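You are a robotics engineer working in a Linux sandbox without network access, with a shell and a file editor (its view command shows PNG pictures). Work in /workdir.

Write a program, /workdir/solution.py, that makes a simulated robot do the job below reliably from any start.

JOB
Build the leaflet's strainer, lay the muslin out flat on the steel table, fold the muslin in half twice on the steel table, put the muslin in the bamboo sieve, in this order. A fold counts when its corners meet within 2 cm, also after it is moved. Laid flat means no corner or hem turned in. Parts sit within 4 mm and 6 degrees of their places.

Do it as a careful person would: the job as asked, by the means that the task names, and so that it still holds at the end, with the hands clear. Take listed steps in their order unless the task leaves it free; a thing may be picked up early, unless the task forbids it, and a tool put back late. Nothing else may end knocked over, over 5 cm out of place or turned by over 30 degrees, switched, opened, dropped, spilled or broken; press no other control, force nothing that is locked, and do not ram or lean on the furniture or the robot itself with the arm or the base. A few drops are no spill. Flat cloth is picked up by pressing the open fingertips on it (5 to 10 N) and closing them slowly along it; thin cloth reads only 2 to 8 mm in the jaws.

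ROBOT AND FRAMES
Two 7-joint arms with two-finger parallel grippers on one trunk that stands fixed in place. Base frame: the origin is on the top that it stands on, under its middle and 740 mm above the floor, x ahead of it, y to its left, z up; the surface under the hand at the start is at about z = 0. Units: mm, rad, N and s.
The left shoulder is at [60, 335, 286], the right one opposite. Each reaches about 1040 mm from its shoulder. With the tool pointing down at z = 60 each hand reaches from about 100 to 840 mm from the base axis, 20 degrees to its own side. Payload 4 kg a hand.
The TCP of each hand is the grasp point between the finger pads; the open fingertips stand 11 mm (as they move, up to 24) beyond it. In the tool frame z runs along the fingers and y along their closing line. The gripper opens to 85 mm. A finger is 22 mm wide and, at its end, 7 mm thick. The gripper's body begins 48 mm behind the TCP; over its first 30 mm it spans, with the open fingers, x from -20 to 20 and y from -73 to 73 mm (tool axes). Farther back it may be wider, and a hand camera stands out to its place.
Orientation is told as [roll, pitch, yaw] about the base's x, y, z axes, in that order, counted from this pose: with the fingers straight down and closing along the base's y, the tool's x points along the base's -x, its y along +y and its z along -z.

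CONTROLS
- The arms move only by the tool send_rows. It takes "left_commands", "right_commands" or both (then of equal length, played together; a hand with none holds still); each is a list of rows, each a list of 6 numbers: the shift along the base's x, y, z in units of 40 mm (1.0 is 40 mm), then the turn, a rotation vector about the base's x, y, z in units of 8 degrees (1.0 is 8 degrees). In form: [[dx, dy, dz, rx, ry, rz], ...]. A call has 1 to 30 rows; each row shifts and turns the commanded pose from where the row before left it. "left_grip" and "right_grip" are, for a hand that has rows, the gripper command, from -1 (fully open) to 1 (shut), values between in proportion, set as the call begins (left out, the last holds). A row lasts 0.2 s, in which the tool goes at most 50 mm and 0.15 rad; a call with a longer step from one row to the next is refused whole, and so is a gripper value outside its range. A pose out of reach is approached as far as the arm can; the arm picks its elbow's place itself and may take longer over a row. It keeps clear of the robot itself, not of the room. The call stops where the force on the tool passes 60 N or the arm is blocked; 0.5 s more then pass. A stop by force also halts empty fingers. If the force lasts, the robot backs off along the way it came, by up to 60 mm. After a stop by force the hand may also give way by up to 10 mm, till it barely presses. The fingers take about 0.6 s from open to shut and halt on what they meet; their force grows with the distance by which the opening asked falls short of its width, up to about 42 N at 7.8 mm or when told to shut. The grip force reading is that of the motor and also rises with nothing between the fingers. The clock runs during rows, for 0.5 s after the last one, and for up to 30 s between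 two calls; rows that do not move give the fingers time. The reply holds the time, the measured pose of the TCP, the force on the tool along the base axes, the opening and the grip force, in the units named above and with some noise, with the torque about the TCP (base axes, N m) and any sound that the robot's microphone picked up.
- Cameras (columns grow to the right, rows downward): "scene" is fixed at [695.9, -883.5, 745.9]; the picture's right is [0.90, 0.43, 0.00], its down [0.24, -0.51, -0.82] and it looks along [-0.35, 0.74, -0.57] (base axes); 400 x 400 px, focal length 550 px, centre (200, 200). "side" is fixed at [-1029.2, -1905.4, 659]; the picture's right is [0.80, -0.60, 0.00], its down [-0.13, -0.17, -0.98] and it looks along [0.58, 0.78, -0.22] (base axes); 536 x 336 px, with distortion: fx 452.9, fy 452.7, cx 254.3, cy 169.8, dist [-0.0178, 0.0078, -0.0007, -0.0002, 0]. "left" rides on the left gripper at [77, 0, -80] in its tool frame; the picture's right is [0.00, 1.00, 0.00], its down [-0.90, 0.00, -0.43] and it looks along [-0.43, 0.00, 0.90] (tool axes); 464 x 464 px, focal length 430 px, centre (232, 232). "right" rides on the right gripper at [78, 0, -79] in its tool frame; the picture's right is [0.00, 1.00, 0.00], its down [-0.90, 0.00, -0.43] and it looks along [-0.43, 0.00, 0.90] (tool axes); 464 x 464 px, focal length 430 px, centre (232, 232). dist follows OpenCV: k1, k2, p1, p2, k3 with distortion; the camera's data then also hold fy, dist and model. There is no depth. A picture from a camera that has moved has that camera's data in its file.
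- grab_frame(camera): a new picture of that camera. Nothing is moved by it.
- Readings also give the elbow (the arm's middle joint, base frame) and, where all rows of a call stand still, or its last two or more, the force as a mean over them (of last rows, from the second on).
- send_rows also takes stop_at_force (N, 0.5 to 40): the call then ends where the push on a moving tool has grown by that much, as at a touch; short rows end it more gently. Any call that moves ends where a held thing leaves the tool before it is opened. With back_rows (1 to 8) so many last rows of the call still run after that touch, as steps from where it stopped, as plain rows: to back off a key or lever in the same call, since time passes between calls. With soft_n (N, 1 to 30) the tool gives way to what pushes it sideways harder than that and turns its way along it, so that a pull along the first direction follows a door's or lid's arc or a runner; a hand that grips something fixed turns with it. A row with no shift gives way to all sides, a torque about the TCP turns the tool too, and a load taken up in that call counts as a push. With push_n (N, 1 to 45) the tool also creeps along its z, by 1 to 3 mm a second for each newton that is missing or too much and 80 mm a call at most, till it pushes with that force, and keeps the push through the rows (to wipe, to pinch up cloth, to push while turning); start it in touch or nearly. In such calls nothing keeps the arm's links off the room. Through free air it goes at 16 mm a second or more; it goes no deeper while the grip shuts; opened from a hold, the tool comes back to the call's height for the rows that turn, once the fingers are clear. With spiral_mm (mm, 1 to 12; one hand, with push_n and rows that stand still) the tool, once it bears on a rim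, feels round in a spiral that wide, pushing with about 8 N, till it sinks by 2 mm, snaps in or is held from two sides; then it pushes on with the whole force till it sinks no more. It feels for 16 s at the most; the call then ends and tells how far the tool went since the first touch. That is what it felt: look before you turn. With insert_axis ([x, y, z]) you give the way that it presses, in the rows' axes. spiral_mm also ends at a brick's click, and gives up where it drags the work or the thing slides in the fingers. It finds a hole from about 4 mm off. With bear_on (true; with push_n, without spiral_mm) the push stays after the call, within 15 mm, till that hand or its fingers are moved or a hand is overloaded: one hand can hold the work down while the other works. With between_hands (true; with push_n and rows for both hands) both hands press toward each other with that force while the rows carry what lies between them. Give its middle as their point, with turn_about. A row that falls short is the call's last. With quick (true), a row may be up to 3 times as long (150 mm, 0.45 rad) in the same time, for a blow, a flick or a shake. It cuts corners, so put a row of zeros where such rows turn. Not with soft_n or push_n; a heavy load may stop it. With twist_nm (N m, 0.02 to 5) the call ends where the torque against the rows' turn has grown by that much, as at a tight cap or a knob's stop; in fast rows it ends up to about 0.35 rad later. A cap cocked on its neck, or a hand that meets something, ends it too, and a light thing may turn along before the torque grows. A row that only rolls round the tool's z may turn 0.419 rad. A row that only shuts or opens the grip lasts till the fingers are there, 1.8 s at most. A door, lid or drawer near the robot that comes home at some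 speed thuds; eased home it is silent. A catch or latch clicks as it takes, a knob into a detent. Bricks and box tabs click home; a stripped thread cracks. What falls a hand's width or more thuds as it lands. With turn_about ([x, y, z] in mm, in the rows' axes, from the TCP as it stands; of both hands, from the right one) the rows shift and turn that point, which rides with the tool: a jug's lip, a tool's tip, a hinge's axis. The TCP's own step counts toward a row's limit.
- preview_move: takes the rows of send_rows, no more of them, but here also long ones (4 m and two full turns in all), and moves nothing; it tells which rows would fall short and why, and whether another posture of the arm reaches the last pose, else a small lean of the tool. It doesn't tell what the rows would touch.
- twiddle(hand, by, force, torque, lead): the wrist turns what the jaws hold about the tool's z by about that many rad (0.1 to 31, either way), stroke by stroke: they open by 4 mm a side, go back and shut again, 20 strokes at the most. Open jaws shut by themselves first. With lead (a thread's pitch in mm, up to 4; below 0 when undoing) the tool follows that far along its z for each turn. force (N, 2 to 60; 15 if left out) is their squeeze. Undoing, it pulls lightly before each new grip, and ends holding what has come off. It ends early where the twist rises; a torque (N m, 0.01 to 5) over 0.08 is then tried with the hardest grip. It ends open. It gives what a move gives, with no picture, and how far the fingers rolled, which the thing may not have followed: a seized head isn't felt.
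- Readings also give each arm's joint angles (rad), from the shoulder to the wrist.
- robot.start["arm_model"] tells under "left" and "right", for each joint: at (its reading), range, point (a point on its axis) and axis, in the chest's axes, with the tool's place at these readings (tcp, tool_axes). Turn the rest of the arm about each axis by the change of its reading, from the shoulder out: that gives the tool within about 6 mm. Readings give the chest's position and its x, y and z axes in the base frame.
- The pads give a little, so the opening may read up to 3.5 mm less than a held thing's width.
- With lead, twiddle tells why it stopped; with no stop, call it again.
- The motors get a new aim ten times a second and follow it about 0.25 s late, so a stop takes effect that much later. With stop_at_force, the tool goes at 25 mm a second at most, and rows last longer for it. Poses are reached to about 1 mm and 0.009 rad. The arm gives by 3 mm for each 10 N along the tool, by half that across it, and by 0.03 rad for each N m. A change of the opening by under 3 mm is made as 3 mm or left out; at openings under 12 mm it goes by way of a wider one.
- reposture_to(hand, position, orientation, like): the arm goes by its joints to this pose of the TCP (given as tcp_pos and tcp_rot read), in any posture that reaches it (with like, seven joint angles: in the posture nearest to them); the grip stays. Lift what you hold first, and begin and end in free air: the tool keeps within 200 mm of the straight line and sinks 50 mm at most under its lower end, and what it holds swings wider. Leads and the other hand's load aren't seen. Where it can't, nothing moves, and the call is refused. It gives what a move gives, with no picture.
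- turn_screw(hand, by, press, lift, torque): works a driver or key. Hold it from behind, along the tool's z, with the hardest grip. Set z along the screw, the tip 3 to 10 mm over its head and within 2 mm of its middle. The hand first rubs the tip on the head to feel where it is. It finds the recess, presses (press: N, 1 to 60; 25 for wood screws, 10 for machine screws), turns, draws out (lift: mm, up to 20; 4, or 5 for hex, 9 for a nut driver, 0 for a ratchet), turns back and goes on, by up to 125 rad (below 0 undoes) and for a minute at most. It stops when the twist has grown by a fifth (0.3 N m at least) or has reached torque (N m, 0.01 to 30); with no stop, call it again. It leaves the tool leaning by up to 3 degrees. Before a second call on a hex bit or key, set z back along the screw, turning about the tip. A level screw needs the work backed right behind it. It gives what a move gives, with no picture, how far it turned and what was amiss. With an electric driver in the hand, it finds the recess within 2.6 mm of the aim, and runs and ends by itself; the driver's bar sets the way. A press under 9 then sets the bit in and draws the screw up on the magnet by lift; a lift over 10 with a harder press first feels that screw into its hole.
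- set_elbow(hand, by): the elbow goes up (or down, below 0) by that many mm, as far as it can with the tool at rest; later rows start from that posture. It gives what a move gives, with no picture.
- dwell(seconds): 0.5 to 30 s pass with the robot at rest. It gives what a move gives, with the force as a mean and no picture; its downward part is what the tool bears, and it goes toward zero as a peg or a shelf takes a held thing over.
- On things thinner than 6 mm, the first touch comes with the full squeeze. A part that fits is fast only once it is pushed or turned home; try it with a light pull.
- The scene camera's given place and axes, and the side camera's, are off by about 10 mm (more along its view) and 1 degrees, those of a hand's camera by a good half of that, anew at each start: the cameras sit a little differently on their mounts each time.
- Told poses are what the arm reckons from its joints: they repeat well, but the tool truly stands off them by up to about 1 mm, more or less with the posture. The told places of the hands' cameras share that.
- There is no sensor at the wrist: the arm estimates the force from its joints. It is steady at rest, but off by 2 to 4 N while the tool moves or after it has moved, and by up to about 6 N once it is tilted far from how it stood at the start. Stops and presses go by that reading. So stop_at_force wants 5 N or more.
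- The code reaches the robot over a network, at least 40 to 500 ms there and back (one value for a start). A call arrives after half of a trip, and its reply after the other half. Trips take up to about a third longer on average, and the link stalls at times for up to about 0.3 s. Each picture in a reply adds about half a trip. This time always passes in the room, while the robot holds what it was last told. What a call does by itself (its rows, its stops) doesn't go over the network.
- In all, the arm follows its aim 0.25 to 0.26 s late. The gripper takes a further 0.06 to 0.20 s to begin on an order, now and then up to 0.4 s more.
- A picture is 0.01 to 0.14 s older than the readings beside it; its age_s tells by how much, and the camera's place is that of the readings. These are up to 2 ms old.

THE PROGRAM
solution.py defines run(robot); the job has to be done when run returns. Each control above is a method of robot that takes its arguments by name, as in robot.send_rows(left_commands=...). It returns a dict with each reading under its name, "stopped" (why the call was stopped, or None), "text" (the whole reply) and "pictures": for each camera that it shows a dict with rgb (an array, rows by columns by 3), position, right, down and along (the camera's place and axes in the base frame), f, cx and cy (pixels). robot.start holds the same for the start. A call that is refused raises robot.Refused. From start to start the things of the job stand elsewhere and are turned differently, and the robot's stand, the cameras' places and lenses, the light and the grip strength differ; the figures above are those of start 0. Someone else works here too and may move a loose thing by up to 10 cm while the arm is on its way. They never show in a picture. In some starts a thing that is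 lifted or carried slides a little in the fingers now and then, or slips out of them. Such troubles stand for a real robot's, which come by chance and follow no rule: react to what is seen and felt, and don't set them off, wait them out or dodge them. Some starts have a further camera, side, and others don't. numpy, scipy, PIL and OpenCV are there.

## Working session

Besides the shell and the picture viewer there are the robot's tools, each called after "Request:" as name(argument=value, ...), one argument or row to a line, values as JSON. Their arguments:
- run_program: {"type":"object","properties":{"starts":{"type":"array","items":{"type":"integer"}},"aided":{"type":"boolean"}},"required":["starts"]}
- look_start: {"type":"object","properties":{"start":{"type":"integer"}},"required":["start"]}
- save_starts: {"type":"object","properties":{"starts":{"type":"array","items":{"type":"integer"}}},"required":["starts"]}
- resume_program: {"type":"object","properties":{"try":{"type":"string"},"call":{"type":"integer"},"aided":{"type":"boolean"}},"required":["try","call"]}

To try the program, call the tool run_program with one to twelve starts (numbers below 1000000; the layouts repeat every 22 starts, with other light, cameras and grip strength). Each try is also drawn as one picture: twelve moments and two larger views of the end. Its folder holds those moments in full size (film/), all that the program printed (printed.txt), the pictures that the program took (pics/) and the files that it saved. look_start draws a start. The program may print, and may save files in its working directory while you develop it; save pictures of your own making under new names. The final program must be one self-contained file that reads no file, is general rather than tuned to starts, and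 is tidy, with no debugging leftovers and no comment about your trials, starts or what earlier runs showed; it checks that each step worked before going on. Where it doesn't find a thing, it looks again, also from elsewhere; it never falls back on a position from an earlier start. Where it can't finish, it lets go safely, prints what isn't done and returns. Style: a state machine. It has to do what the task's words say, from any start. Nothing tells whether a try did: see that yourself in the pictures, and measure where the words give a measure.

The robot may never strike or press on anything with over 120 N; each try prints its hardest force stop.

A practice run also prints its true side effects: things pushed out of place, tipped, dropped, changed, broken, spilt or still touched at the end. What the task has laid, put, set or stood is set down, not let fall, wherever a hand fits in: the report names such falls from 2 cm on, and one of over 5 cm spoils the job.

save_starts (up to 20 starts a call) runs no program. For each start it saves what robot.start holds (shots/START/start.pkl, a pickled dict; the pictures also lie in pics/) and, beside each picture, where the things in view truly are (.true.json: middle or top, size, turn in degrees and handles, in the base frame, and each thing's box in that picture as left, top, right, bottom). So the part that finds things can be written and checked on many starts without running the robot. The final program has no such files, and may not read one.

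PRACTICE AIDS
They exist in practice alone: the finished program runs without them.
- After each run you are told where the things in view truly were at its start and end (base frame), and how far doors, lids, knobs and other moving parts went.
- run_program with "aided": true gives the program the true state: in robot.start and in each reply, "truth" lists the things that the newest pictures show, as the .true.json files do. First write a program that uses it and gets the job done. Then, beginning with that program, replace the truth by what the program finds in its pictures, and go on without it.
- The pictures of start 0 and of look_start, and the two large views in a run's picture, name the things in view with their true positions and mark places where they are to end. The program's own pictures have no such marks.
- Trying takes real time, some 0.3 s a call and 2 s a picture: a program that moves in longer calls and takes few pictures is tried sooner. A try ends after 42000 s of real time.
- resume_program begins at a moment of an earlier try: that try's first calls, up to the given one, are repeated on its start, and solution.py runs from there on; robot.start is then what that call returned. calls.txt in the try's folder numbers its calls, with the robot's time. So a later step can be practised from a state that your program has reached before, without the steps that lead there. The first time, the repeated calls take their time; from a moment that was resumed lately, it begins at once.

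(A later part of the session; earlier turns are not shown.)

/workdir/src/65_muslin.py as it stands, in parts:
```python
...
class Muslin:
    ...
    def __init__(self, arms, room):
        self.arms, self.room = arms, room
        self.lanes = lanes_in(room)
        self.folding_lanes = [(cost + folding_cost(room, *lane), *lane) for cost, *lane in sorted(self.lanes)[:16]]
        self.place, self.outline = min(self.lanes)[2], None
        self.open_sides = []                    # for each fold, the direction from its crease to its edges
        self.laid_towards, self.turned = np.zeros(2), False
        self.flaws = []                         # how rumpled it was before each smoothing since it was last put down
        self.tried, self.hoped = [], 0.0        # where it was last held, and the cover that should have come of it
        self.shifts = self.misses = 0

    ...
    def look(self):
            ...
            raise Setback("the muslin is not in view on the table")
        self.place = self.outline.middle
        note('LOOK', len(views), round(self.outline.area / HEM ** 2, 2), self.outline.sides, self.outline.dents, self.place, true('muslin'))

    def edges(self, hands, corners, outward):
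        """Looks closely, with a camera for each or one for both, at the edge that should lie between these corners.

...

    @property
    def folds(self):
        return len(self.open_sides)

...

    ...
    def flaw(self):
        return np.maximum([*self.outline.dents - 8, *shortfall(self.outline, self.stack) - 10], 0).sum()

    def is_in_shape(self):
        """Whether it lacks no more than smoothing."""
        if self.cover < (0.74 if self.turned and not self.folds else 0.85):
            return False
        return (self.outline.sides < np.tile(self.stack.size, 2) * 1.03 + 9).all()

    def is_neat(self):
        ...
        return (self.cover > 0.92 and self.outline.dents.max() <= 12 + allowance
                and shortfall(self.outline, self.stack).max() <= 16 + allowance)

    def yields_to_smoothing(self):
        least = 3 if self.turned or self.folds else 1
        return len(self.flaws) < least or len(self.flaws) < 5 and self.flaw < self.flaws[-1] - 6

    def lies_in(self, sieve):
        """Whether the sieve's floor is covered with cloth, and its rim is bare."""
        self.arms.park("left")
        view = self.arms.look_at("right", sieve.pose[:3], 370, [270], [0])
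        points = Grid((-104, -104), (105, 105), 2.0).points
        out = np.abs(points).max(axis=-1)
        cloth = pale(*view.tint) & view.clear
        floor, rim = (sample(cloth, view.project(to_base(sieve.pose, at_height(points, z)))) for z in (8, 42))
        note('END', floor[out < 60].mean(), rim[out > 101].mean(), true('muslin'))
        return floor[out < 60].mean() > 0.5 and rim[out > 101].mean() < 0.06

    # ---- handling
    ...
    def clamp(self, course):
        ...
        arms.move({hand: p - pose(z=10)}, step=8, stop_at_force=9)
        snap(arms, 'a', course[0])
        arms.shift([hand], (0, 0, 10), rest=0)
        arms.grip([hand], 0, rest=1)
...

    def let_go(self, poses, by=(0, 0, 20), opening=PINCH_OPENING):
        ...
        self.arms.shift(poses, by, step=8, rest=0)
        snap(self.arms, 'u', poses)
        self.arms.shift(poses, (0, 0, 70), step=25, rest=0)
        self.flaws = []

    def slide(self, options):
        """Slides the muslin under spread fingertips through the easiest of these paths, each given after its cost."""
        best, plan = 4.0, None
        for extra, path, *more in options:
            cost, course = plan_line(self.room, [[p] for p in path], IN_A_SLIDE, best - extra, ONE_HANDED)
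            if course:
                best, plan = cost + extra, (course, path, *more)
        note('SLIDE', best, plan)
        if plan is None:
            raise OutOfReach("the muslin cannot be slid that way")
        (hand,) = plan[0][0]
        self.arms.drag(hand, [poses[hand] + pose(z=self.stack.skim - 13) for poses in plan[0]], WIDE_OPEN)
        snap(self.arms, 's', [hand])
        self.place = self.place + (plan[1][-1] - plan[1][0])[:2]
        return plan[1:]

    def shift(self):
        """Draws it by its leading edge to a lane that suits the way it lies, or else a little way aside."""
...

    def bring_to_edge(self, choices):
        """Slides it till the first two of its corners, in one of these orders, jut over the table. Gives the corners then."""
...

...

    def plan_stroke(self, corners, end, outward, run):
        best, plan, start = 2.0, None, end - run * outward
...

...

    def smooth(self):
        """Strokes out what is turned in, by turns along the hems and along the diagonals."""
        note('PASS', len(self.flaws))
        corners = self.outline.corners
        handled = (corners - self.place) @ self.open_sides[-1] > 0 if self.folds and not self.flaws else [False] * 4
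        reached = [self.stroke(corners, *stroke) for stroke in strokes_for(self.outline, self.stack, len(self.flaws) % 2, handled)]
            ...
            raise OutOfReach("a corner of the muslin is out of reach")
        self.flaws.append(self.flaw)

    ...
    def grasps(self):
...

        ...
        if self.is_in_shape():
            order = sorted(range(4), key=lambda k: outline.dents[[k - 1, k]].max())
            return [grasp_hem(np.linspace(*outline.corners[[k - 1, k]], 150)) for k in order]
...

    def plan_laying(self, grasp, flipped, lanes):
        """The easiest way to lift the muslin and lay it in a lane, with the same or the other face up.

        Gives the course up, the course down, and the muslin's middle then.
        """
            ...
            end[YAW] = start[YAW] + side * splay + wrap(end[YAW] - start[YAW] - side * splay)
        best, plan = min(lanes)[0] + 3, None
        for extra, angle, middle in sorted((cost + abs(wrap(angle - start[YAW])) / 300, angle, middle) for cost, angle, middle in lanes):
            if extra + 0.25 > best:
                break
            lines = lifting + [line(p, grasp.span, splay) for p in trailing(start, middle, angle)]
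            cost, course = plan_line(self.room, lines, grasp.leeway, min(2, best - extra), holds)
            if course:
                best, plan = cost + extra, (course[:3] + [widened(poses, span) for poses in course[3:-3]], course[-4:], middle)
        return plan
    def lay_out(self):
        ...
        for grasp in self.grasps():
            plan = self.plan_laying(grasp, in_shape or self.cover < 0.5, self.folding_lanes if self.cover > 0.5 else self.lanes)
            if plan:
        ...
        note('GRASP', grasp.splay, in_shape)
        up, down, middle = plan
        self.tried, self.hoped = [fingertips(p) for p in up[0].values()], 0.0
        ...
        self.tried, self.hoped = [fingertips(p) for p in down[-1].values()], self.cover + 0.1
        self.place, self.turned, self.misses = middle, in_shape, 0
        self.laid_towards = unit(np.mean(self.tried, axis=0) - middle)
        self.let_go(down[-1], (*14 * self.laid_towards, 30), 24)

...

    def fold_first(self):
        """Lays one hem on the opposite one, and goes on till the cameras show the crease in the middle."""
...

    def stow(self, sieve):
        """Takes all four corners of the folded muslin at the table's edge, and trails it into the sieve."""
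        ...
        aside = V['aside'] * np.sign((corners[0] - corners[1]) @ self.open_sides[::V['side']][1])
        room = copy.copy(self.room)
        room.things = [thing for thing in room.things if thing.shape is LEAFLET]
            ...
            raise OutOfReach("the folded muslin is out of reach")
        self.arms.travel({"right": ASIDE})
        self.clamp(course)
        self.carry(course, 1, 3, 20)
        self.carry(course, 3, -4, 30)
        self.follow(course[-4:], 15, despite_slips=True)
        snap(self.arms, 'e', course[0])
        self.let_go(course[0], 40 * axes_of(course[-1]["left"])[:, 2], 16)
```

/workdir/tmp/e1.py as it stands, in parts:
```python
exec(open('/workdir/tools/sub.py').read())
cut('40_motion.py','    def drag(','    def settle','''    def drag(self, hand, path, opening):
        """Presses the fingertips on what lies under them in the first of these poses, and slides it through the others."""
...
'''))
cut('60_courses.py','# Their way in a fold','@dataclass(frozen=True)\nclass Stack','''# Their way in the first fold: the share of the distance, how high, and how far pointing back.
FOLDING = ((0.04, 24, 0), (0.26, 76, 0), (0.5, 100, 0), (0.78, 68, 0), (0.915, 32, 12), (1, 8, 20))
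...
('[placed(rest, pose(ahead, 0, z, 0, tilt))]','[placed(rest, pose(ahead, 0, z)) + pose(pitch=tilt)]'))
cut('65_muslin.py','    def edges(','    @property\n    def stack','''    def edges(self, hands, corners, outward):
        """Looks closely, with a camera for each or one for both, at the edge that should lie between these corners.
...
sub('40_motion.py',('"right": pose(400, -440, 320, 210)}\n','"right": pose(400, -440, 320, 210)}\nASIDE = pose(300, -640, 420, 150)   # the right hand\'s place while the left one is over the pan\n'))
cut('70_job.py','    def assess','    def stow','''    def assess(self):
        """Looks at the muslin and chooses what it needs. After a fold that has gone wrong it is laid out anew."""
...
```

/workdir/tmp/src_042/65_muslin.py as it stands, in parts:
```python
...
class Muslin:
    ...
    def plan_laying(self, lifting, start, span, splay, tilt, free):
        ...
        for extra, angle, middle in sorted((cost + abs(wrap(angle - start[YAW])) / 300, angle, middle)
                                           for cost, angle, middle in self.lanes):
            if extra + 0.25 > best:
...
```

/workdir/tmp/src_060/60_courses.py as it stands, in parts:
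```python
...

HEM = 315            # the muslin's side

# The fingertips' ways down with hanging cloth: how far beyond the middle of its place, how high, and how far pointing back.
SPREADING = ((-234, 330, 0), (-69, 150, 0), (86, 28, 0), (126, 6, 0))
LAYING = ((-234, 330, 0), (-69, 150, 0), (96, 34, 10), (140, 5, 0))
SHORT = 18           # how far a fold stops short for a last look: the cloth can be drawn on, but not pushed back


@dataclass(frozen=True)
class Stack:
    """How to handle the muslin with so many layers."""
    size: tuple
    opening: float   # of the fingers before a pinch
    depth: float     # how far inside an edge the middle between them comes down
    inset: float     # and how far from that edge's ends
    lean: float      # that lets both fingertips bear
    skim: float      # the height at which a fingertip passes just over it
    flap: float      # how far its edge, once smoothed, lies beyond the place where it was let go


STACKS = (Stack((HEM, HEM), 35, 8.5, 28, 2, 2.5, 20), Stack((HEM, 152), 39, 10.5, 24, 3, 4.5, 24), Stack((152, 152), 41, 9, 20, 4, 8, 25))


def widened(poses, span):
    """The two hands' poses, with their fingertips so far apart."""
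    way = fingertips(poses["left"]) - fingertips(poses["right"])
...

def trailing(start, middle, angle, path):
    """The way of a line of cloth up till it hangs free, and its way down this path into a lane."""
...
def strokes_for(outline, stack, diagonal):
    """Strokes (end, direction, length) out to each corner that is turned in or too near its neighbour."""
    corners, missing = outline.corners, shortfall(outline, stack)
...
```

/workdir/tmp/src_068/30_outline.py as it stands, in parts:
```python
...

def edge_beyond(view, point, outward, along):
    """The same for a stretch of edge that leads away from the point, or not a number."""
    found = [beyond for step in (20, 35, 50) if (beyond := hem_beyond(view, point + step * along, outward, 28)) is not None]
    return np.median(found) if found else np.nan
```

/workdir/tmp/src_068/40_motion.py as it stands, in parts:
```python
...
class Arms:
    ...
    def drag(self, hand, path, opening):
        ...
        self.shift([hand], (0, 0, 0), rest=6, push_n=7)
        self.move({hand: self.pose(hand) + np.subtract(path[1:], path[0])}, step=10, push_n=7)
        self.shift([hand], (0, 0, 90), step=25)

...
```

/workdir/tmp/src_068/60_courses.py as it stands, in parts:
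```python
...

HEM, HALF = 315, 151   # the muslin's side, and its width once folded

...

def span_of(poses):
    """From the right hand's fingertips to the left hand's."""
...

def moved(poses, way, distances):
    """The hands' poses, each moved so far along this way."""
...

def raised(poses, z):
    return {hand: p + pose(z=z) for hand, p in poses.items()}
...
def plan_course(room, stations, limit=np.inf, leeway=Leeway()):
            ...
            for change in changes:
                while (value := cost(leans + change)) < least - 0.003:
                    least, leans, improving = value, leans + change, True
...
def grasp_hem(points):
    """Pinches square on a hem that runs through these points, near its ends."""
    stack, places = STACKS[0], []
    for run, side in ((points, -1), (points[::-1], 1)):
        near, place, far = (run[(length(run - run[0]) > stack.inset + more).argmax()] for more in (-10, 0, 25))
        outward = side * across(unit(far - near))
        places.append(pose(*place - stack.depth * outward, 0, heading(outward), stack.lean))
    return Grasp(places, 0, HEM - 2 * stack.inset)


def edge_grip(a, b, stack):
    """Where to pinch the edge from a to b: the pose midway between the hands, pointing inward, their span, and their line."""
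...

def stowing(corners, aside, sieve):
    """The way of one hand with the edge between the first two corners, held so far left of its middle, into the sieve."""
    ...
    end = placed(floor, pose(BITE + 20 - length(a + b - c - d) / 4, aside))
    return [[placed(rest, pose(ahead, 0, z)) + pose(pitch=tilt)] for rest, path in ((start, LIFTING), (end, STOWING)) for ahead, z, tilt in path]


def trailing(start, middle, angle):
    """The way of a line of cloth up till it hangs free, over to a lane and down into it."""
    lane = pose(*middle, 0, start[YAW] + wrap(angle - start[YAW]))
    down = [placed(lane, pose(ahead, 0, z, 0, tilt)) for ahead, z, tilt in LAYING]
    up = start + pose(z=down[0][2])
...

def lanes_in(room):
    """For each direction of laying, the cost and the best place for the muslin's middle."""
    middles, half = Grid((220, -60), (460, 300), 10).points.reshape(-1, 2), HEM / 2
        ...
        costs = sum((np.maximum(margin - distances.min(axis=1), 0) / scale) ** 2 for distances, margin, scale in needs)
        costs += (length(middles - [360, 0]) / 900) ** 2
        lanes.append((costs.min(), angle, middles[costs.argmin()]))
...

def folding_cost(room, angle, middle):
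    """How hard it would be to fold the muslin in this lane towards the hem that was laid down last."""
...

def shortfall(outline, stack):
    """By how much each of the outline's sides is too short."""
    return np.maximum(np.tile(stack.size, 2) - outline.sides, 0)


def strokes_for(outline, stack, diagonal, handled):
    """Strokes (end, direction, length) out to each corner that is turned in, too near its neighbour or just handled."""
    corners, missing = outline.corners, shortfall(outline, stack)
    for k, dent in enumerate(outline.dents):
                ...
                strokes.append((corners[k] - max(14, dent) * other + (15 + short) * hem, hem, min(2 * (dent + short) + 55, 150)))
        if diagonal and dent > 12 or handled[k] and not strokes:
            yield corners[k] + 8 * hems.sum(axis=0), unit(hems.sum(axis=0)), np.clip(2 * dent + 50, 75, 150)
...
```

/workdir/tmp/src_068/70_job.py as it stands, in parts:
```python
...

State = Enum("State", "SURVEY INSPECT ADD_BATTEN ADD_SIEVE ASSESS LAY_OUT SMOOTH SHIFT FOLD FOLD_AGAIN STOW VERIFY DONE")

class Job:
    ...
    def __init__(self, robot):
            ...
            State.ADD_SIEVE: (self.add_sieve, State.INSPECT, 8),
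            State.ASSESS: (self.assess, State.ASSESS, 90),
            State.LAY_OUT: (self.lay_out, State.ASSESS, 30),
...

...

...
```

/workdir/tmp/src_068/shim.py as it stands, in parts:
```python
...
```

View /workdir/tmp/v.png

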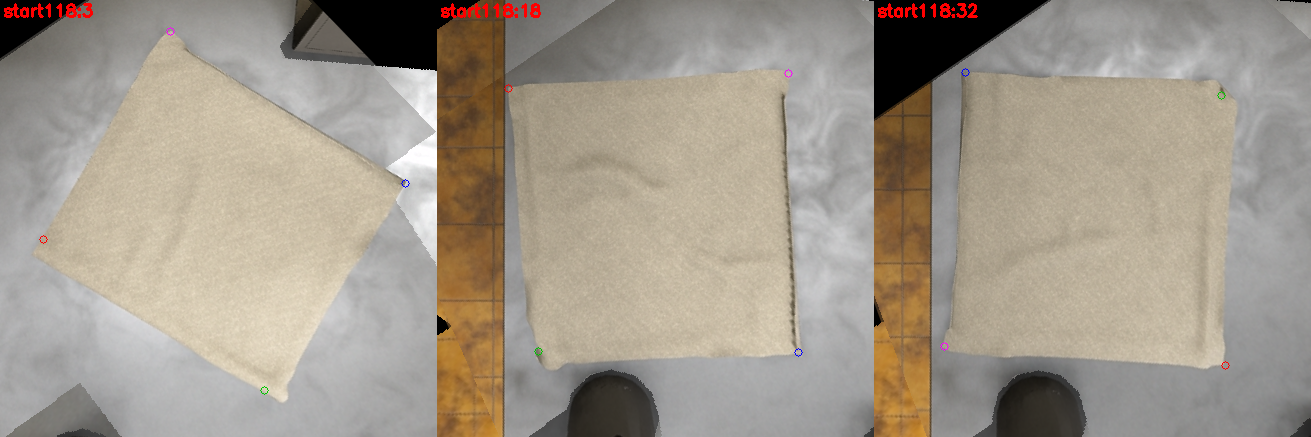

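```bash
cd /workdir; cp -r src tmp/src_072; python3 - <<'E'
exec(open('/workdir/tools/sub.py').read())
f='60_courses.py'
cut(f,"HEM, HALF =","def span_of",'''HEM = 315   # the muslin's side

# The fingertips' way down with hanging cloth: how far beyond the middle of its place, how high, and how far pointing back.
LAYING = ((-234, 330, 0), (-69, 150, 0), (92, 34, 20), (136, 8, 20))
DRAPING = ((-125, 175, 0), (-40, 95, 0), (35, 30, 25), (70, 8, 40))

# The folded muslin is slid over the table's edge and taken there by its faces, with a level hand.
OVERHANG, BITE = 27, 23
# Its way up and down into the sieve: how far ahead of the place of rest, how high, and how far pointing back.
LIFTING = ((0, -11, -90), (4, 25, -70), (45, 130, -50), (90, 280, -45))
STOWING = ((170, 193, -50), (170, 125, -50), (90, 80, -48), (25, 44, -44), (0, 22, -40))


@dataclass(frozen=True)
class Stack:
    """How to handle the muslin with so many layers."""
    size: tuple
    opening: float   # of the fingers before a pinch
    skim: float      # the height at which a fingertip passes just over it


STACKS = Stack((HEM, HEM), 35, 2.5), Stack((HEM, 154), 39, 4.5), Stack((154, 154), 41, 8)


''')
cut(f,"def moved(","def raised","")
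sub(f,("""    stack, places = STACKS[0], []
""","""    inset, depth, lean, places = 28, 8.5, 2, []
"""),("> stack.inset + more","> inset + more"),("stack.depth * outward, 0, heading(outward), stack.lean","depth * outward, 0, heading(outward), lean"),("HEM - 2 * stack.inset","HEM - 2 * inset"))
cut(f,"def edge_grip(","def stowing(",'''def slide_to_edge(room, outline, outward, overhang):
    """The way of the cloth's middle to where it has room to turn, and on till it juts over the table with this side."""
    start, turn = pose(*outline.middle, 0, heading(outward)), wrap(90 - heading(outward))
    rim = to_local(start, at_height(outline.points, 5))
    swept = np.vstack([to_base(pose(yaw=start[YAW] + share * turn), rim[::6]) for share in np.linspace(0, 1, 13)])
    swept = cv2.convexHull(np.float32(swept[:, :2]))[:, 0]
    swept = np.vstack(between(swept, np.roll(swept, 1, axis=0), 5))
    goal = pose(360, room.left_edge + overhang - np.percentile(rim[:, 0], 92), 0, start[YAW] + turn)
    places = Grid((200, 0), (480, room.left_edge), 10).points.reshape(-1, 2)
    free = room.distances(at_height(places[:, None] + swept, 5).reshape(-1, 3)).reshape(len(places), -1).min(axis=1)
    free = np.minimum(free, room.left_edge + 30 - places[:, 1] - swept[:, 1].max())
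    hub = places[(np.minimum(free, 35) - (length(places - goal[:2]) + length(places - start[:2])) / 20).argmax()]
    return [start, pose(*hub, 0, start[YAW]), pose(*hub, 0, goal[YAW]), goal]


''')
sub(f,("def trailing(start, middle, angle):","def trailing(start, middle, angle, path):"),("for ahead, z, tilt in LAYING]","for ahead, z, tilt in path]"))
cut(f,"def folding_cost(","def shortfall","")
sub(f,("def strokes_for(outline, stack, diagonal, handled):","def strokes_for(outline, diagonal):"),("turned in, too near its neighbour or just handled","turned in or too near its neighbour"),
("outline.corners, shortfall(outline, stack)","outline.corners, shortfall(outline)"),(" or handled[k] and not strokes",""),
("def shortfall(outline, stack):","def shortfall(outline):"),("np.tile(stack.size, 2) - outline.sides","HEM - outline.sides"))

f='65_muslin.py'
cut(f,"        self.folding_lanes =","        self.flaws = []  ",'''        self.place, self.outline = min(self.lanes)[2], None
        self.folds = 0
        self.facing = 0.0                       # the heading of the side that was last held
        self.loose = 4                          # where the folded muslin's corners lie, in eighths of a turn from there
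        self.wiped = set()                      # the sides and corners that have been wiped, counted likewise
''')
sub(f,("""        self.place = self.outline.middle
""","""        self.place = self.outline.middle
        a, b, c, d = self.outline.corners if self.cover > 0.8 else self.outline.box
        self.facing += wrap(heading(b + c - a - d) - self.facing, 90)
"""))
cut(f,"    def edges(","    @property\n    def stack",'''    def check_edges(self, hands, places):
        """Makes sure, from close by, that the muslin's edges still run through these places."""
        views = [self.arms.look(hand) for hand in hands]
        for place in places:
            outward = unit(place - self.place)
            found = [hem_beyond(view, place + aside * across(outward), outward, 28) for view in views for aside in (-45, 0, 45)]
            note('hems', found)
            if not any(beyond is not None and abs(beyond) < 9 for beyond in found) and not self.misses:
                self.misses += 1
                raise Setback("the muslin's edge is not where it was")

    def towards(self, eighths):
        return direction(self.facing + 45 * eighths)

''')
sub(f,("shortfall(self.outline, self.stack) - 10","shortfall(self.outline) - 10"),("shortfall(self.outline, self.stack).max()","shortfall(self.outline).max()"),
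("""        if self.cover < (0.74 if self.turned and not self.folds else 0.85):
""","""        if self.cover < 0.8 or self.outline.area < 0.88 * self.outline.size.prod():
"""))
cut(f,"    def yields_to_smoothing","    def lies_in",'''    def yields_to_smoothing(self):
        return len(self.flaws) < 2 or len(self.flaws) < 5 and self.flaw < self.flaws[-1] - 6

    def next_to_wipe(self):
        """A side or corner that may be tucked under and has not been wiped yet, with the overhang that it needs; or None."""
        if self.folds:
            suspects = [(self.loose, 45)]
        else:
            first = ((self.outline.corners - self.place) @ self.towards(1)).argmax()
            dents, missing = np.roll(self.outline.dents, -first), np.roll(shortfall(self.outline), -first)
            suspects = [(0, 40)] + [(2 * k + 1, 30 + dents[k]) for k in ((1, 2, 0, 3) if self.flaws else (1, 2)) if dents[k] > 12]
            suspects += [(2 * k, 25 + short) for k in ((2, 1, 3) if self.flaws else (2,)) if (short := missing[k % 2::2].max()) > 16]
        return next(((side, min(overhang, 90)) for side, overhang in suspects if side not in self.wiped), None)

''')
sub(f,("        self.flaws = []\n\n    def slide","        self.flaws, self.wiped = [], set()\n\n    def slide"))
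cut(f,"        best, plan = 4.0, None\n        for extra, path, *more","    def shift(self)",'''        best, plan = 4.0, None
        for extra, path in options:
            cost, course = plan_line(self.room, [[p] for p in path], IN_A_SLIDE, best - extra, ONE_HANDED)
            if course:
                best, plan = cost + extra, course
        note('SLIDE', best, plan)
        if plan is None:
            raise OutOfReach("the muslin cannot be slid that way")
        (hand,) = plan[0]
        self.arms.drag(hand, [poses[hand] + pose(z=self.stack.skim - 13) for poses in plan], WIDE_OPEN)
        change = plan[-1][hand] - plan[0][hand]
        self.place, self.facing = self.place + change[:2], self.facing + change[YAW]

''')
cut(f,"    def bring_to_edge","    def plan_stroke",'''    def slide_along(self, path):
        self.slide((turn / 300, [p + pose(yaw=turn) for p in path]) for turn in (0, 90))

    # ---- smoothing

    def wipe(self):
        """Slides a side or corner over the table's edge and back, which opens what is tucked under it."""
        side, overhang = self.next_to_wipe()
        note('WIPE', side, overhang)
        path = slide_to_edge(self.room, self.outline, self.towards(side), overhang)
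        self.slide_along(path + [path[-1] - pose(y=overhang + 50 + 20 * (side % 2) + 50 * bool(self.folds))])
        self.wiped.add(side)

''')
cut(f,"        corners = self.outline.corners\n        handled","        self.flaws.append",'''        reached = [self.stroke(self.outline.corners, *stroke) for stroke in strokes_for(self.outline, len(self.flaws) % 2)]
        if reached and not any(reached):
            raise OutOfReach("a corner of the muslin is out of reach")
''')
sub(f,("order = sorted(range(4), key=lambda k: outline.dents[[k - 1, k]].max())","order = sorted(range(4), key=lambda k: -outline.corners[[k - 1, k]].sum(axis=0) @ self.towards(0))"),
("def plan_laying(self, grasp, flipped, lanes):","def plan_laying(self, grasp, flipped):"),("min(lanes)[0] + 3","min(self.lanes)[0] + 3"),("for cost, angle, middle in lanes):","for cost, angle, middle in self.lanes):"),
("trailing(start, middle, angle)]","trailing(start, middle, angle, LAYING)]"),
("course[-4:], middle)","course[-4:], middle, angle)"),("and the muslin's middle then.","and the lane's middle and heading."),
("in_shape or self.cover < 0.5, self.folding_lanes if self.cover > 0.5 else self.lanes)","in_shape or self.cover < 0.5 or V['flip'])"),
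("up, down, middle = plan","up, down, middle, angle = plan"),
("""        self.place, self.turned, self.misses = middle, in_shape, 0
        self.laid_towards = unit(np.mean(self.tried, axis=0) - middle)
        self.let_go(down[-1], (*14 * self.laid_towards, 30), 24)""","""        self.place, self.facing, self.misses = middle, angle, 0
        self.let_go(down[-1], (*14 * direction(angle), 30), 24)"""))
cut(f,"    def fold_first","        room = copy.copy",'''    def plan_fold(self):
        """The easiest way to lift the muslin by a line across its middle and lay it in a lane, doubled.

        Gives the course, that line's ends, and the lane's middle and heading.
        """
        halves = (self.outline.corners + np.roll(self.outline.corners, -1, axis=0)) / 2
        creases = [halves[[k, k - 2]] for k in range(0, 4, 1 + self.folds)]
        options = [(cost + abs(wrap(angle - edge_pose(*ends)[YAW])) / 200, ends, middle, angle)
                   for ends in creases for cost, angle, middle in self.lanes[::2]]
        best, plan = min(self.lanes)[0] + 3, None
        for extra, ends, middle, angle in sorted(options, key=lambda option: option[0]):
            if extra + 0.2 > best:
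                break
            start, span = edge_pose(*ends), length(ends[0] - ends[1]) - 2 * V['inset']
            lines = [line(start, span)] + [line(p, span - 2) for p in (start + pose(z=40), *trailing(start, middle, angle, DRAPING))]
            cost, course = plan_line(self.room, lines, IN_A_FOLD, min(2.5, best - extra))
            if course:
                best, plan = cost + extra, (course, ends, middle, angle)
        note('FOLD', self.folds, best, plan and ([p[3:] for p in plan[0][0].values()], [p[3:] for p in plan[0][-1].values()], plan[1:]))
        return plan

    def fold(self):
        """Lifts the muslin by its middle, so that its halves come to hang edge on edge, and trails them onto the table."""
        plan = self.plan_fold()
        if plan is None:
            raise OutOfReach("the muslin's middle is out of reach")
        course, ends, middle, angle = plan
        self.hover(course[0], self.stack.opening)
        self.check_edges(HANDS, ends)
        self.pinch(course[0])
        snap(self.arms, 'p', ['left'])
        self.carry(course, 1, 3, 20)
        self.carry(course, 3, -3, 30)
        snap(self.arms, 'h', HANDS)
        self.follow(course[-3:], 17, despite_slips=True)
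        self.loose = 4 - self.folds * int(np.sign((ends[0] - ends[1]) @ self.towards(4)))
        self.place, self.facing, self.folds, self.misses = middle, angle, self.folds + 1, 0
        self.let_go(course[-1], (*20 * direction(angle), 24), 20)

    def stow(self, sieve):
        """Takes all four corners of the folded muslin at the table's edge, and trails it into the sieve."""
        side = 4 if V['side'] > 0 else 2 * self.loose - 4
        path = slide_to_edge(self.room, self.outline, self.towards(side), OVERHANG)
        corners = to_base(path[-1], to_local(path[0], at_height(self.outline.corners, 0)))[:, :2]
        corners, aside = np.roll(corners, -corners.sum(axis=1).argmax(), axis=0), V['aside'] * (side - self.loose)
''')
sub(f,("""        self.arms.travel({"right": ASIDE})
""","""        self.slide_along(path)
        self.arms.travel({"right": ASIDE})
"""),("        snap(arms, 'a', course[0])\n",""),
("        self.carry(course, 3, -4, 30)\n","        self.carry(course, 3, -4, 30)\n        snap(self.arms, 'o', course[0])\n"))
sub('40_motion.py',("path[0])}, step=10, push_n=7)","path[0])}, step=14, push_n=7, despite_slips=True)"),("self.shift([hand], (0, 0, 90), step=25)","self.shift([hand], (0, 0, 90), step=25, despite_slips=True)"))
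cut('30_outline.py',"\n\ndef edge_beyond",None,"")
f='70_job.py'
sub(f,("SMOOTH SHIFT FOLD FOLD_AGAIN","WIPE SMOOTH SHIFT FOLD"),("            State.FOLD_AGAIN: (self.fold_again, State.ASSESS, 8),\n",""),
("            State.SMOOTH: (","            State.WIPE: (self.wipe, State.ASSESS, 50),\n            State.SMOOTH: ("),("State.ASSESS, 90","State.ASSESS, 150"),
("    def smooth(self):","    def wipe(self):\n        self.muslin.wipe()\n        return State.ASSESS\n\n    def smooth(self):"),("fold_first()","fold()"))
cut(f,"    def fold_again","    def stow","")
cut(f,"            if muslin.folds == 2:","        return State.LAY_OUT",'''            if muslin.next_to_wipe():
                return State.WIPE
            if muslin.folds == 2:
                return State.STOW
            if muslin.folds or muslin.is_neat():
                self.laid_flat = True
                return State.FOLD
            if muslin.yields_to_smoothing():
                return State.SMOOTH
        muslin.folds = 0
''')
sub('shim.py',("V=dict(on=1,hem=1,must=1,edge=0.5,side=1,aside=25)","V=dict(on=1,flip=0,edge=0.5,side=1,aside=25,inset=20)"))
sub('65_muslin.py',("        snap(self.arms, 'u', poses)\n",""))
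E
cat > tmp/r_full.py <<'E'
def run(robot):
  try:
    k=int(np.sum(robot.start['pictures']['scene']['rgb'][::50,::50]))
    var=dict(side=[1,-1][k%2]); V.update(var); note('VAR',var)
    job=Job(Spy(robot)); a,f,n=job.states[State.ASSESS]
    def assess():
        s=a(); M=job.muslin
        return State.DONE if time.time()-_T0>(2300 if M.folds==0 else 3300) else s
    job.states[State.ASSESS]=(assess,f,24); job.run()
  except Exception as e: note(traceback.format_exc()); print('EXC',e)
E
tools/mk.sh tmp/r_full.py; cat tools/t_rig.py
```

```text
# dry run of solution.py's muslin actions on logged pictures, with arms that just arrive
import sys,os,glob,time,pickle
os.chdir('/workdir/tmp')
src=open('/workdir/tools/lib.py').read().replace("for f in sorted(glob.glob('/workdir/src/[1-8]*.py'))","for f in ['/workdir/solution.py']")
exec(src)
def note(*a): print(*[round(float(x),2) if isinstance(x,(float,np.floating)) else re.sub(r'np.float64|\n','',str(x))[:60] for x in a])
RNG=np.random.default_rng(int(sys.argv[3]) if len(sys.argv)>3 else 0)
d=glob.glob(f'/workdir/runs/{sys.argv[1]}')[0]; room=room_of(d)
class FR:
    def grab_frame(s,**k): pass
class FA(Arms):
    def __init__(s): s.room=room; s.P=dict(PARKED); s.readings={'stopped':None}; s.robot=FR(); s.rows=0
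    def pose(s,h): return s.P[h].copy()
    def opening(s,h): return 2
    def force(s,h): return np.zeros(3)
    def play(s,paths,*a,**k): s.P.update({h:p[-1] for h,p in paths.items()}); s.rows+=max(map(len,paths.values()))+4; return False
    def travel(s,goals,opening=None): s.move(s.route(goals,opening))
    def look(s,h): return VS[h=='right']
L=[l for l in open(d+'/log.txt') if ' LOOK ' in l]; files=sorted(glob.glob(d+'/p*.pkl')); M=Muslin(FA(),room)
for a in sys.argv[2].split(','):
    j,f,act=a.split(':'); l=L[int(j)]; n=int(l[1:].split()[0]); k=int(l.split('LOOK ')[1].split()[0])
    VS=[loadc(x,room) for x in [x for x in files if int(x.split('/p')[-1][:-4])<=n][-k:]]
    M.outline=find_cloth(VS,room); M.place=M.outline.middle; M.open_sides=[unit(M.outline.corners[k]-M.outline.corners[1]) for k in (2,0)][:int(f)]; M.misses=1; M.laid_towards=np.array([.6,.8]); M.flaws=[]; t=time.time(); M.arms.rows=0
    getattr(M,act)(*[room.things[2]]*(act=='stow')); print('--',act,'cpu',round(time.time()-t),'robot',M.arms.rows//5)
```

```bash
cd /workdir; python3 - <<'E'
s=open('tools/t_rig.py').read()
s=s.replace("M.open_sides=[unit(M.outline.corners[k]-M.outline.corners[1]) for k in (2,0)][:int(f)]; M.misses=1; M.laid_towards=np.array([.6,.8]);","M.folds=int(f); M.loose=4-(M.folds==2); M.wiped=set(); M.misses=1; M.facing=heading(M.outline.corners[2]-M.outline.corners[1]);").replace("[:60]","[:150]")
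open('tools/t_rig.py','w').write(s)
s=open('tools/fs.py').read()
s=s.replace("SHIFT='SH',FOLD='F1',FOLD_AGAIN='F2'","SHIFT='SH',FOLD='F',WIPE='w'").replace("b[6:]!='SMOOTH'","b[6:] not in ('SMOOTH','WIPE')").replace("folds=dict(LAY_OUT=0,FOLD=1,FOLD_AGAIN=2).get(b[6:],folds)","folds*=b[6:]!='LAY_OUT'")
s=s.replace("        elif b.startswith('GRASP')","        elif b.startswith('FOLD'): folds=int(b[5])+1; s+=f'#{folds}'\n        elif b.startswith('WIPE'): s+=b[5]\n        elif b.startswith('GRASP')").replace("s+=' w'+b[9","s+=' g'+b[9")
open('tools/fs.py','w').write(s)
E
python3 tools/t_rig.py 069*122 1:0:lay_out,2:0:wipe,5:0:fold,6:1:wipe,6:1:fold,8:2:wipe,8:2:stow 2>&1 | cut -c1-230;  python3 tools/t_rig.py 072* 2:0:fold 2>&1 | cut -c1-230
```

```text
PAIR [(0.75), (2.04), (2.13)]
GRASP 0 False
pinched [2, 2]
stretch 259 259.0 [2, 2]
-- lay_out cpu 2 robot 24
WIPE 0 40
SLIDE 0.0 [{'left': array([322. , 141.5,  24. , 223.7,   0. ,   0. ])}, {'left': array([340. , 230. ,  24. , 223.7,   0. ,   0. ])}, {'left': array([340., 230.,
-- wipe cpu 0 robot 18
FOLD 0 0.13 ([array([48., -6.,  0.]), array([228.,   6.,   0.])], [array([60., -6., 40.]), array([240.,   6., -40.])], (array([[426. , 268.8],       [216.2,  35.6
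hems [None, None, None, (-0.09999999999993392), (0.2000000000000668), (-0.6999999999999353)]
hems [None, None, None, (0.2000000000000668), (1.7000000000000703), (2.000000000000071)]
pinched [2, 2]
-- fold cpu 0 robot 23
WIPE 4 45
SLIDE 0.0 [{'left': array([364.6, 101.3,  24. ,  48.3,   0. ,   0. ])}, {'left': array([360. , 270. ,  24. ,  48.3,   0. ,   0. ])}, {'left': array([360., 270.,
-- wipe cpu 0 robot 23
FOLD 1 2.43 ([array([319.3, -12. ,   0. ]), array([139.3, -12. ,   0. ])], [array([360., -12., -28.]), array([180., -18.,  40.])], (array([[305.9, 150.7],       [
hems [None, None, None, (2.6000000000000725), (2.6000000000000725), (2.1500000000000714)]
hems [None, None, None, None, (1.2500000000000693), (0.2000000000000668)]
pinched [2, 2]
-- fold cpu 5 robot 24
WIPE 3 45
SLIDE 0.04 [{'left': array([411.6, 230.2,  25. , 317.1,  -6. ,   0. ])}, {'left': array([408.2, 241.7,  25. , 317.1,  -6. ,   0. ])}, {'left': array([412.5, 240.
-- wipe cpu 0 robot 27
STOW 0.64 [array([180.,   0.,  50.]), array([180.,   0.,  50.]), array([180.,   0.,  48.]), array([180.,   0.,  44.]), array([180.,   0.,  40.])]
SLIDE 0.3 [{'left': array([413.5, 228.5,  24. ,  92.1,   0. ,   0. ])}, {'left': array([400. , 270. ,  24. ,  92.1,   0. ,   0. ])}, {'left': array([400., 270.,
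pinched [2] [0. 0. 0.]
-- stow cpu 0 robot 53
FOLD 0 1.27 ([array([176.6, -18. ,   0. ]), array([176.6,   0. ,   0. ])], [array([180., -18.,  34.]), array([180.,   0.,  34.])], (array([[125.4, 281.3],       [
hems [(0.2000000000000668), (-0.39999999999993463), (0.2000000000000668), (2.900000000000073), (2.000000000000071), (2.3000000000000718)]
hems [(2.3000000000000718), (1.100000000000069), (-0.39999999999993463), (2.900000000000073), (1.100000000000069), (-0.999999999999936)]
pinched [2, 2]
-- fold cpu 4 robot 24
```

```bash
cd /workdir; cat > tmp/t1.py <<'E'
s=open('/workdir/tools/t_rig.py').read(); exec(s[:s.index("for a in sys.argv[2]")])
def rect(c,w,h,a=0):
    C=to_base(pose(*c,0,a),np.array([[-w,-h,0],[w,-h,0],[w,h,0],[-w,h,0]])/2)[:,:2]
    P=np.vstack([between(C[k-1],C[k],int(length(C[k]-C[k-1])/2)) for k in range(4)]); return Outline(np.float32(P),P[:0])
for f,c,h in ((0,(360,room.left_edge-207),313),(1,(360,room.left_edge-177),154),(1,(360,room.left_edge-250),154),(1,(300,100),154)):
    M.outline=rect(c,313,h); M.place=M.outline.middle; M.folds=f; t=time.time(); p=M.plan_fold(); print('   ',p and p[2:],round(time.time()-t))
E
for r in '069*122' '069*119' '051*111'; do python3 tmp/t1.py $r | cut -c1-150; done
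```

```text
FOLD 0 0.22 ([array([90., -6.,  0.]), array([270.,   6.,   0.])], [array([60., -6., 40.]), array([240.,   6., -40.])], (array([[360. , 397.5],       [
    (array([340, 170]), 330) 1
FOLD 1 0.79 ([array([270., -12.,   0.]), array([270.,  36.,   0.])], [array([240., -12., -40.]), array([240.,  36., -40.])], (array([[360., 348.],    
    (array([340, 170]), 330) 1
FOLD 1 0.79 ([array([270., -12.,   0.]), array([270.,  36.,   0.])], [array([240., -12., -40.]), array([240.,  36., -40.])], (array([[360., 275.],    
    (array([340, 170]), 330) 1
FOLD 1 1.42 ([array([270., -12.,   0.]), array([ 90., -18.,   0.])], [array([240., -12., -28.]), array([ 60., -18.,  40.])], (array([[300., 177.],    
    (array([340, 170]), 330) 2
FOLD 0 0.44 ([array([360.,   6.,   0.]), array([180.,   6.,   0.])], [array([360.,   6., -40.]), array([180.,   6.,  40.])], (array([[203.5, 193. ],  
    (array([310, -10]), 90) 1
FOLD 1 2.5 ([array([270., -18.,   0.]), array([ 90., -18.,   0.])], [array([300., -18., -40.]), array([120., -18.,  34.])], (array([[360., 300.],     
    (array([270, 120]), 30) 5
FOLD 1 2.45 ([array([270., -42.,   0.]), array([270.,   6.,   0.])], [array([150., -42., -34.]), array([150.,   6., -40.])], (array([[360., 227.],    
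    (array([340, 150]), 240) 5
FOLD 1 2.58 ([array([270.,  24.,   0.]), array([ 90., -42.,   0.])], [array([240.,  18., -34.]), array([ 60., -42.,  34.])], (array([[300., 177.],    
    (array([340, 150]), 330) 5
FOLD 0 2.88 ([array([270.,  12.,   0.]), array([ 90., -30.,   0.])], [array([330.,  12.,  40.]), array([150., -30., -40.])], (array([[360. , 135.5],  
    (array([290, 200]), 240) 2
FOLD 1 5.15 None
    None 4
FOLD 1 5.15 None
    None 4
FOLD 1 5.15 None
    None 4
```

```bash
cd /workdir; cat > tmp/t2.py <<'E'
s=open('/workdir/tmp/t1.py').read(); exec(s[:s.index("for f,c,h in")])
print([(round(float(c),1),a,m.tolist()) for c,a,m in M.lanes[::2]])
for f,c,h in ((1,(360,room.left_edge-177),154),):
    M.outline=rect(c,313,h); M.place=M.outline.middle; M.folds=f; t=time.time(); p=M.plan_fold()
    for P in p[0] if p else []: print(round(awkwardness(room,P),2),[round(float(strain(h,q)),2) for h,q in P.items()],round(gap(*[arm_balls(h,q,36) for h,q in P.items()])),P['left'])
E
for r in '069*119' '051*111'; do python3 tmp/t2.py $r | cut -c1-350; done
```

```text
[(0.4, 0, [310, -20]), (1.7, 30, [270, 120]), (0.4, 60, [340, 150]), (0.3, 90, [310, -10]), (1.4, 120, [260, 120]), (0.6, 150, [340, 150]), (0.4, 180, [310, -20]), (1.4, 210, [270, 110]), (0.4, 240, [340, 150]), (0.3, 270, [310, -20]), (1.4, 300, [270, 90]), (0.4, 330, [340, 150])]
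FOLD 1 2.5 ([array([270., -18.,   0.]), array([ 90., -18.,   0.])], [array([300., -18., -40.]), array([120., -18.,  34.])], (array([[360., 300.],       [360., 14
0.0 [0.0, 0.1] 60 [360.  287.4  26.2 270.  -18.    0. ]
0.0 [0.0, 0.1] 58 [360.  286.4  66.2 270.  -18.    0. ]
0.0 [0.0, 0.1] 58 [360.  286.4 201.2 270.  -18.    0. ]
0.1 [0.57, 0.0] 50 [140.8 114.1 201.9 294.  -12.  -24. ]
0.04 [0.44, 0.0] 50 [214.4 156.6 121.9 294.  -12.  -24. ]
0.0 [0.0, 0.0] 39 [282.8 196.7  55.7 300.  -12.  -37. ]
0.0 [0.0, 0.05] 43 [313.1 216.1  33.8 300.  -18.  -40. ]
[(4.1, 0, [250, 20]), (4.9, 30, [220, 100]), (2.2, 60, [290, 200]), (3.3, 90, [250, 20]), (4.0, 120, [220, 100]), (2.3, 150, [290, 200]), (3.2, 180, [250, 20]), (3.8, 210, [220, 100]), (2.1, 240, [290, 200]), (3.0, 270, [250, 20]), (4.0, 300, [220, 90]), (2.8, 330, [300, 210])]
FOLD 1 5.15 None
```

```bash
cd /workdir; python3 - <<'E'
exec(open('/workdir/tools/sub.py').read())
sub('60_courses.py',("while (value := cost","if (value := cost"),
("def lanes_in(room):","def lanes_in(room, size):"),("best place for the muslin's middle.","best place for the middle of a cloth so wide and so long."),
("HEM / 2\n    rim","np.array(size[::-1]) / 2\n    rim"),("(length(middles - [360, 0]) / 900) ** 2","(length(middles - [360, 0 if min(size) == HEM else 170]) / 900) ** 2"))
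sub('65_muslin.py',("self.lanes = lanes_in(room)","self.lanes, *self.folding_lanes = (lanes_in(room, stack.size) for stack in STACKS)"),
("in self.lanes[::2]]\n        best, plan = min(self.lanes)[0] + 3, None","in self.folding_lanes[self.folds][::2]]\n        best, plan = 4.0, None"))
E
tools/mk.sh tmp/r_full.py; for r in '069*122' '069*119' '051*111'; do python3 tmp/t1.py $r | cut -c1-130; done
```

```text
FOLD 0 0.91 ([array([270.,  -6.,   0.]), array([90., -6.,  0.])], [array([330.,  -6.,  40.]), array([150.,  -6., -40.])], (array([
    (array([430, 260]), 240) 10
FOLD 1 1.8 ([array([270., -36.,   0.]), array([270.,  12.,   0.])], [array([156., -36., -34.]), array([156.,  12., -40.])], (array
    (array([360, 170]), 240) 7
FOLD 1 1.83 ([array([270., -36.,   0.]), array([270.,  12.,   0.])], [array([156., -36., -34.]), array([156.,  12., -40.])], (arra
    (array([360, 170]), 240) 7
FOLD 1 2.46 ([array([270., -12.,   0.]), array([ 90., -24.,   0.])], [array([240., -12., -34.]), array([ 60., -24.,  40.])], (arra
    (array([360, 170]), 330) 7
FOLD 0 0.64 ([array([180.,   0.,   0.]), array([180., -12.,   0.])], [array([150.,   0., -40.]), array([150., -12., -34.])], (arra
    (array([340, 180]), 240) 7
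FOLD 1 1.93 ([array([270., -36.,   0.]), array([270.,  12.,   0.])], [array([156., -36., -34.]), array([156.,  12., -40.])], (arra
    (array([360, 170]), 240) 8
FOLD 1 4.0 None
    None 7
FOLD 1 4.0 None
    None 7
FOLD 0 4.0 None
    None 12
FOLD 1 4.0 None
    None 5
FOLD 1 4.0 None
    None 5
FOLD 1 4.0 None
    None 6
```

```bash
cd /workdir; cat > tmp/t2.py <<'E'
s=open('/workdir/tmp/t1.py').read(); exec(s[:s.index("for f,c,h in")])
for f in (0,1): print([(round(float(c),1),a,m.tolist()) for c,a,m in M.folding_lanes[f][:12:2]])
start=pose(360,room.left_edge-177); span=114
for c,a,m in M.folding_lanes[1][:1]:
  lines = [line(start, span)] + [line(p, span - 2) for p in (start + pose(z=40), *trailing(start, m, a, DRAPING))]
  for hold in TWO_HANDED[:4]:
    cost,course=plan_line(room,lines,IN_A_FOLD,9,[hold]); print(hold,round(cost,2))
    if hold[1]==(270,90):
      for P in course or []: print(round(awkwardness(room,P),2),[round(float(strain(h,q)),2) for h,q in P.items()],round(gap(*[arm_balls(h,q,36) for h,q in P.items()])),P['left'],P['right'][3:])
E
for r in '069*119' '051*111'; do python3 tmp/t2.py $r | cut -c1-350; done
```

```text
[(0.0, 0, [370, 170]), (0.0, 30, [310, 30]), (0.3, 60, [340, 180]), (0.1, 90, [450, 280]), (0.0, 120, [300, 130]), (0.0, 150, [350, 170])]
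[(0.0, 0, [360, 170]), (0.0, 30, [360, 170]), (0.0, 60, [360, 170]), (0.0, 90, [360, 170]), (0.0, 120, [360, 170]), (0.0, 150, [350, 170])]
(('left', 'right'), (90, 90)) inf
(('left', 'right'), (90, 270)) inf
(('left', 'right'), (270, 90)) inf
(('left', 'right'), (270, 270)) inf
[(0.1, 0, [320, 290]), (1.0, 30, [240, 90]), (3.1, 60, [240, 100]), (1.8, 90, [450, 290]), (0.6, 120, [400, 290]), (0.0, 150, [270, 220])]
[(0.0, 0, [300, 100]), (0.0, 30, [280, 110]), (0.0, 60, [280, 100]), (0.0, 90, [300, 100]), (0.0, 120, [280, 110]), (0.1, 150, [260, 90])]
(('left', 'right'), (90, 90)) inf
(('left', 'right'), (90, 270)) inf
(('left', 'right'), (270, 90)) inf
(('left', 'right'), (270, 270)) inf
```

```bash
cd /workdir; python3 - <<'E'
exec(open('/workdir/tools/sub.py').read())
sub('60_courses.py',("def lanes_in(room, size):","def lanes_in(room):"),("best place for the middle of a cloth so wide and so long.","best place for the muslin's middle."),
("np.array(size[::-1]) / 2\n    rim","HEM / 2\n    rim"),("(length(middles - [360, 0 if min(size) == HEM else 170]) / 900) ** 2","(length(middles - [360, 0]) / 900) ** 2"),
("def shortfall(",'''def folding_lanes_in(room, width):
    """The same for doubled cloth of this width, which the hands lay down leaning forward and apart."""
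    rim = at_height(box_corners([(-110, 0, 77), np.linspace(-width, width, 5) / 2]), 10)
    span, lean = width - 2 * INSET, 15 * (width < HEM)

    def cost(angle, middle):
        lane = pose(*middle, 0, angle)
        stations = [{hand: unwound(hand, holding(placed(placed(lane, pose(ahead, SIDE[hand] * span / 2, z, 0, tilt)), pose(0, 0, 0, -90 * SIDE[hand], -lean))))
                     for hand in HANDS} for ahead, z, tilt in DRAPING[::3]]
        free = min(room.distances(to_base(lane, rim)).min(), room.left_edge - to_base(lane, rim)[:, 1].max())
        return max(awkwardness(room, station) for station in stations) + (max(0, 55 - free) / 35) ** 2

    middles = Grid((240, 0), (441, 281), 40).points.reshape(-1, 2)
    return [min(((cost(angle, middle), angle, middle) for middle in middles), key=lambda lane: lane[0]) for angle in range(-90, 91, 15)]


def shortfall('''),("HEM = 315   # the muslin's side\n","HEM = 315    # the muslin's side\nINSET = 20   # how far from its ends a crease is pinched\n"))
sub('65_muslin.py',("self.lanes, *self.folding_lanes = (lanes_in(room, stack.size) for stack in STACKS)","self.lanes, self.folding_lanes = lanes_in(room), [folding_lanes_in(room, stack.size[0]) for stack in STACKS[1:]]"),
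("self.folding_lanes[self.folds][::2]]","self.folding_lanes[self.folds]]"),("V['inset']","INSET"),("min(2.5, best - extra))\n            if course:\n                best, plan = cost + extra, (course, ends","min(2.5, best - extra), TWO_HANDED[:4])\n            if course:\n                best, plan = cost + extra, (course, ends"))
E
tools/mk.sh tmp/r_full.py; sed -i 's/\[:12:2\]/[::2]/; s/\[1\]\[:1\]/[1][6:7]/' tmp/t2.py; for r in '069*119' '051*111'; do python3 tmp/t2.py $r | cut -c1-350; done;  for r in '069*122' '069*119' '051*111'; do python3 tmp/t1.py $r | sed 's/array//g; s/  */ /g' | cut -c1-100 | paste - -; done
```

```text
[(15.7, -90, [320, 120]), (7.2, -60, [280, 120]), (2.0, -30, [320, 200]), (0.4, 0, [280, 0]), (0.2, 30, [240, 80]), (17.4, 60, [280, 80]), (70.1, 90, [400, 0])]
[(7.5, -90, [360, 120]), (3.9, -60, [320, 160]), (0.4, -30, [320, 200]), (0.1, 0, [280, 0]), (0.2, 30, [240, 80]), (5.8, 60, [320, 0]), (52.2, 90, [400, 0])]
(('left', 'right'), (90, 90)) 7.91
(('left', 'right'), (90, 270)) inf
(('left', 'right'), (270, 90)) 0.5
0.0 [0.0, 0.24] 46 [360.  289.8  26.4 270.  -24.    0. ] [90. -6.  0.]
0.0 [0.0, 0.24] 44 [360.  288.8  66.4 270.  -24.    0. ] [90. -6.  0.]
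0.0 [0.0, 0.24] 44 [360.  288.8 201.4 270.  -24.    0. ] [90. -6.  0.]
0.07 [0.45, 0.4] 44 [160.   65.5 202.4 270.  -24.  -12. ] [90. -6.  6.]
0.02 [0.35, 0.0] 44 [242.5  65.7 122.  270.  -24.   -6. ] [90. -6.  6.]
0.0 [0.0, 0.0] 35 [327.4  64.4  57.  270.  -24.  -31. ] [90. -6. 31.]
0.03 [0.0, 0.0] 38 [365.4  63.5  34.  270.  -24.  -40. ] [84. -6. 40.]
(('left', 'right'), (270, 270)) inf
[(59.0, -90, [280, 160]), (25.1, -60, [240, 160]), (11.6, -30, [280, 240]), (17.5, 0, [240, 80]), (22.0, 30, [240, 160]), (49.2, 60, [240, 80]), (115.8, 90, [360, 0])]
[(21.4, -90, [320, 160]), (23.6, -60, [280, 200]), (8.0, -30, [280, 240]), (8.5, 0, [240, 80]), (20.6, 30, [240, 160]), (26.7, 60, [240, 80]), (77.8, 90, [400, 0])]
(('left', 'right'), (90, 90)) inf
(('left', 'right'), (90, 270)) inf
(('left', 'right'), (270, 90)) 8.13
0.1 [0.0, 0.57] 48 [360.  393.1  25.9 270.  -36.    0. ] [90.  6.  0.]
0.02 [0.0, 0.36] 60 [360.  392.1  65.9 270.  -36.    0. ] [90.  0.  6.]
0.01 [0.0, 0.34] 73 [360.  392.1 200.9 270.  -36.    0. ] [90. -6.  6.]
0.15 [0.5, 0.54] 45 [128.2 146.9 201.5 264.  -36.  -30. ] [90.  0. 18.]
0.01 [0.0, 0.32] 51 [211.1 147.8 121.8 264.  -36.  -24. ] [90.  0. 12.]
0.0 [0.0, 0.0] 44 [289.4 147.3  55.9 270.  -36.  -37. ] [90.  0. 31.]
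0.0 [0.0, 0.0] 42 [325.4 146.8  33.5 270.  -36.  -40. ] [90.  0. 34.]
(('left', 'right'), (270, 270)) inf
FOLD 0 0.47 ([([270., 6., 0.]), ([270., 6., 0.])], [([240., 6., -40.]), ([240., 6., -40.])], (([[360	 (([320, 200]), -30) 1
FOLD 1 1.09 ([([270., -18., 0.]), ([ 90., -18., 0.])], [([270., -18., -40.]), ([ 90., -18., 40.])], 	 (([240, 0]), 0) 1
FOLD 1 1.09 ([([270., -18., 0.]), ([ 90., -18., 0.])], [([270., -18., -40.]), ([ 90., -18., 40.])], 	 (([240, 0]), 0) 1
FOLD 1 0.95 ([([270., -12., 0.]), ([ 90., -18., 0.])], [([300., -18., -40.]), ([120., -18., 40.])], 	 (([240, 80]), 30) 0
FOLD 0 0.63 ([([270., 6., 0.]), ([270., -6., 0.])], [([270., 6., -40.]), ([276., -6., -40.])], (([[3	 (([280, 0]), 0) 1
FOLD 1 0.64 ([([270., -24., 0.]), ([90., -6., 0.])], [([270., -24., -40.]), ([84., -6., 40.])], (([[	 (([280, 0]), 0) 0
FOLD 1 0.64 ([([270., -24., 0.]), ([90., -6., 0.])], [([270., -24., -40.]), ([84., -6., 40.])], (([[	 (([280, 0]), 0) 0
FOLD 1 0.95 ([([270., -12., 0.]), ([ 90., -18., 0.])], [([300., -18., -40.]), ([120., -18., 40.])], 	 (([240, 80]), 30) 0
FOLD 0 4.0 None	 None 0
FOLD 1 4.0 None	 None 0
FOLD 1 4.0 None	 None 0
FOLD 1 4.0 None	 None 0
```

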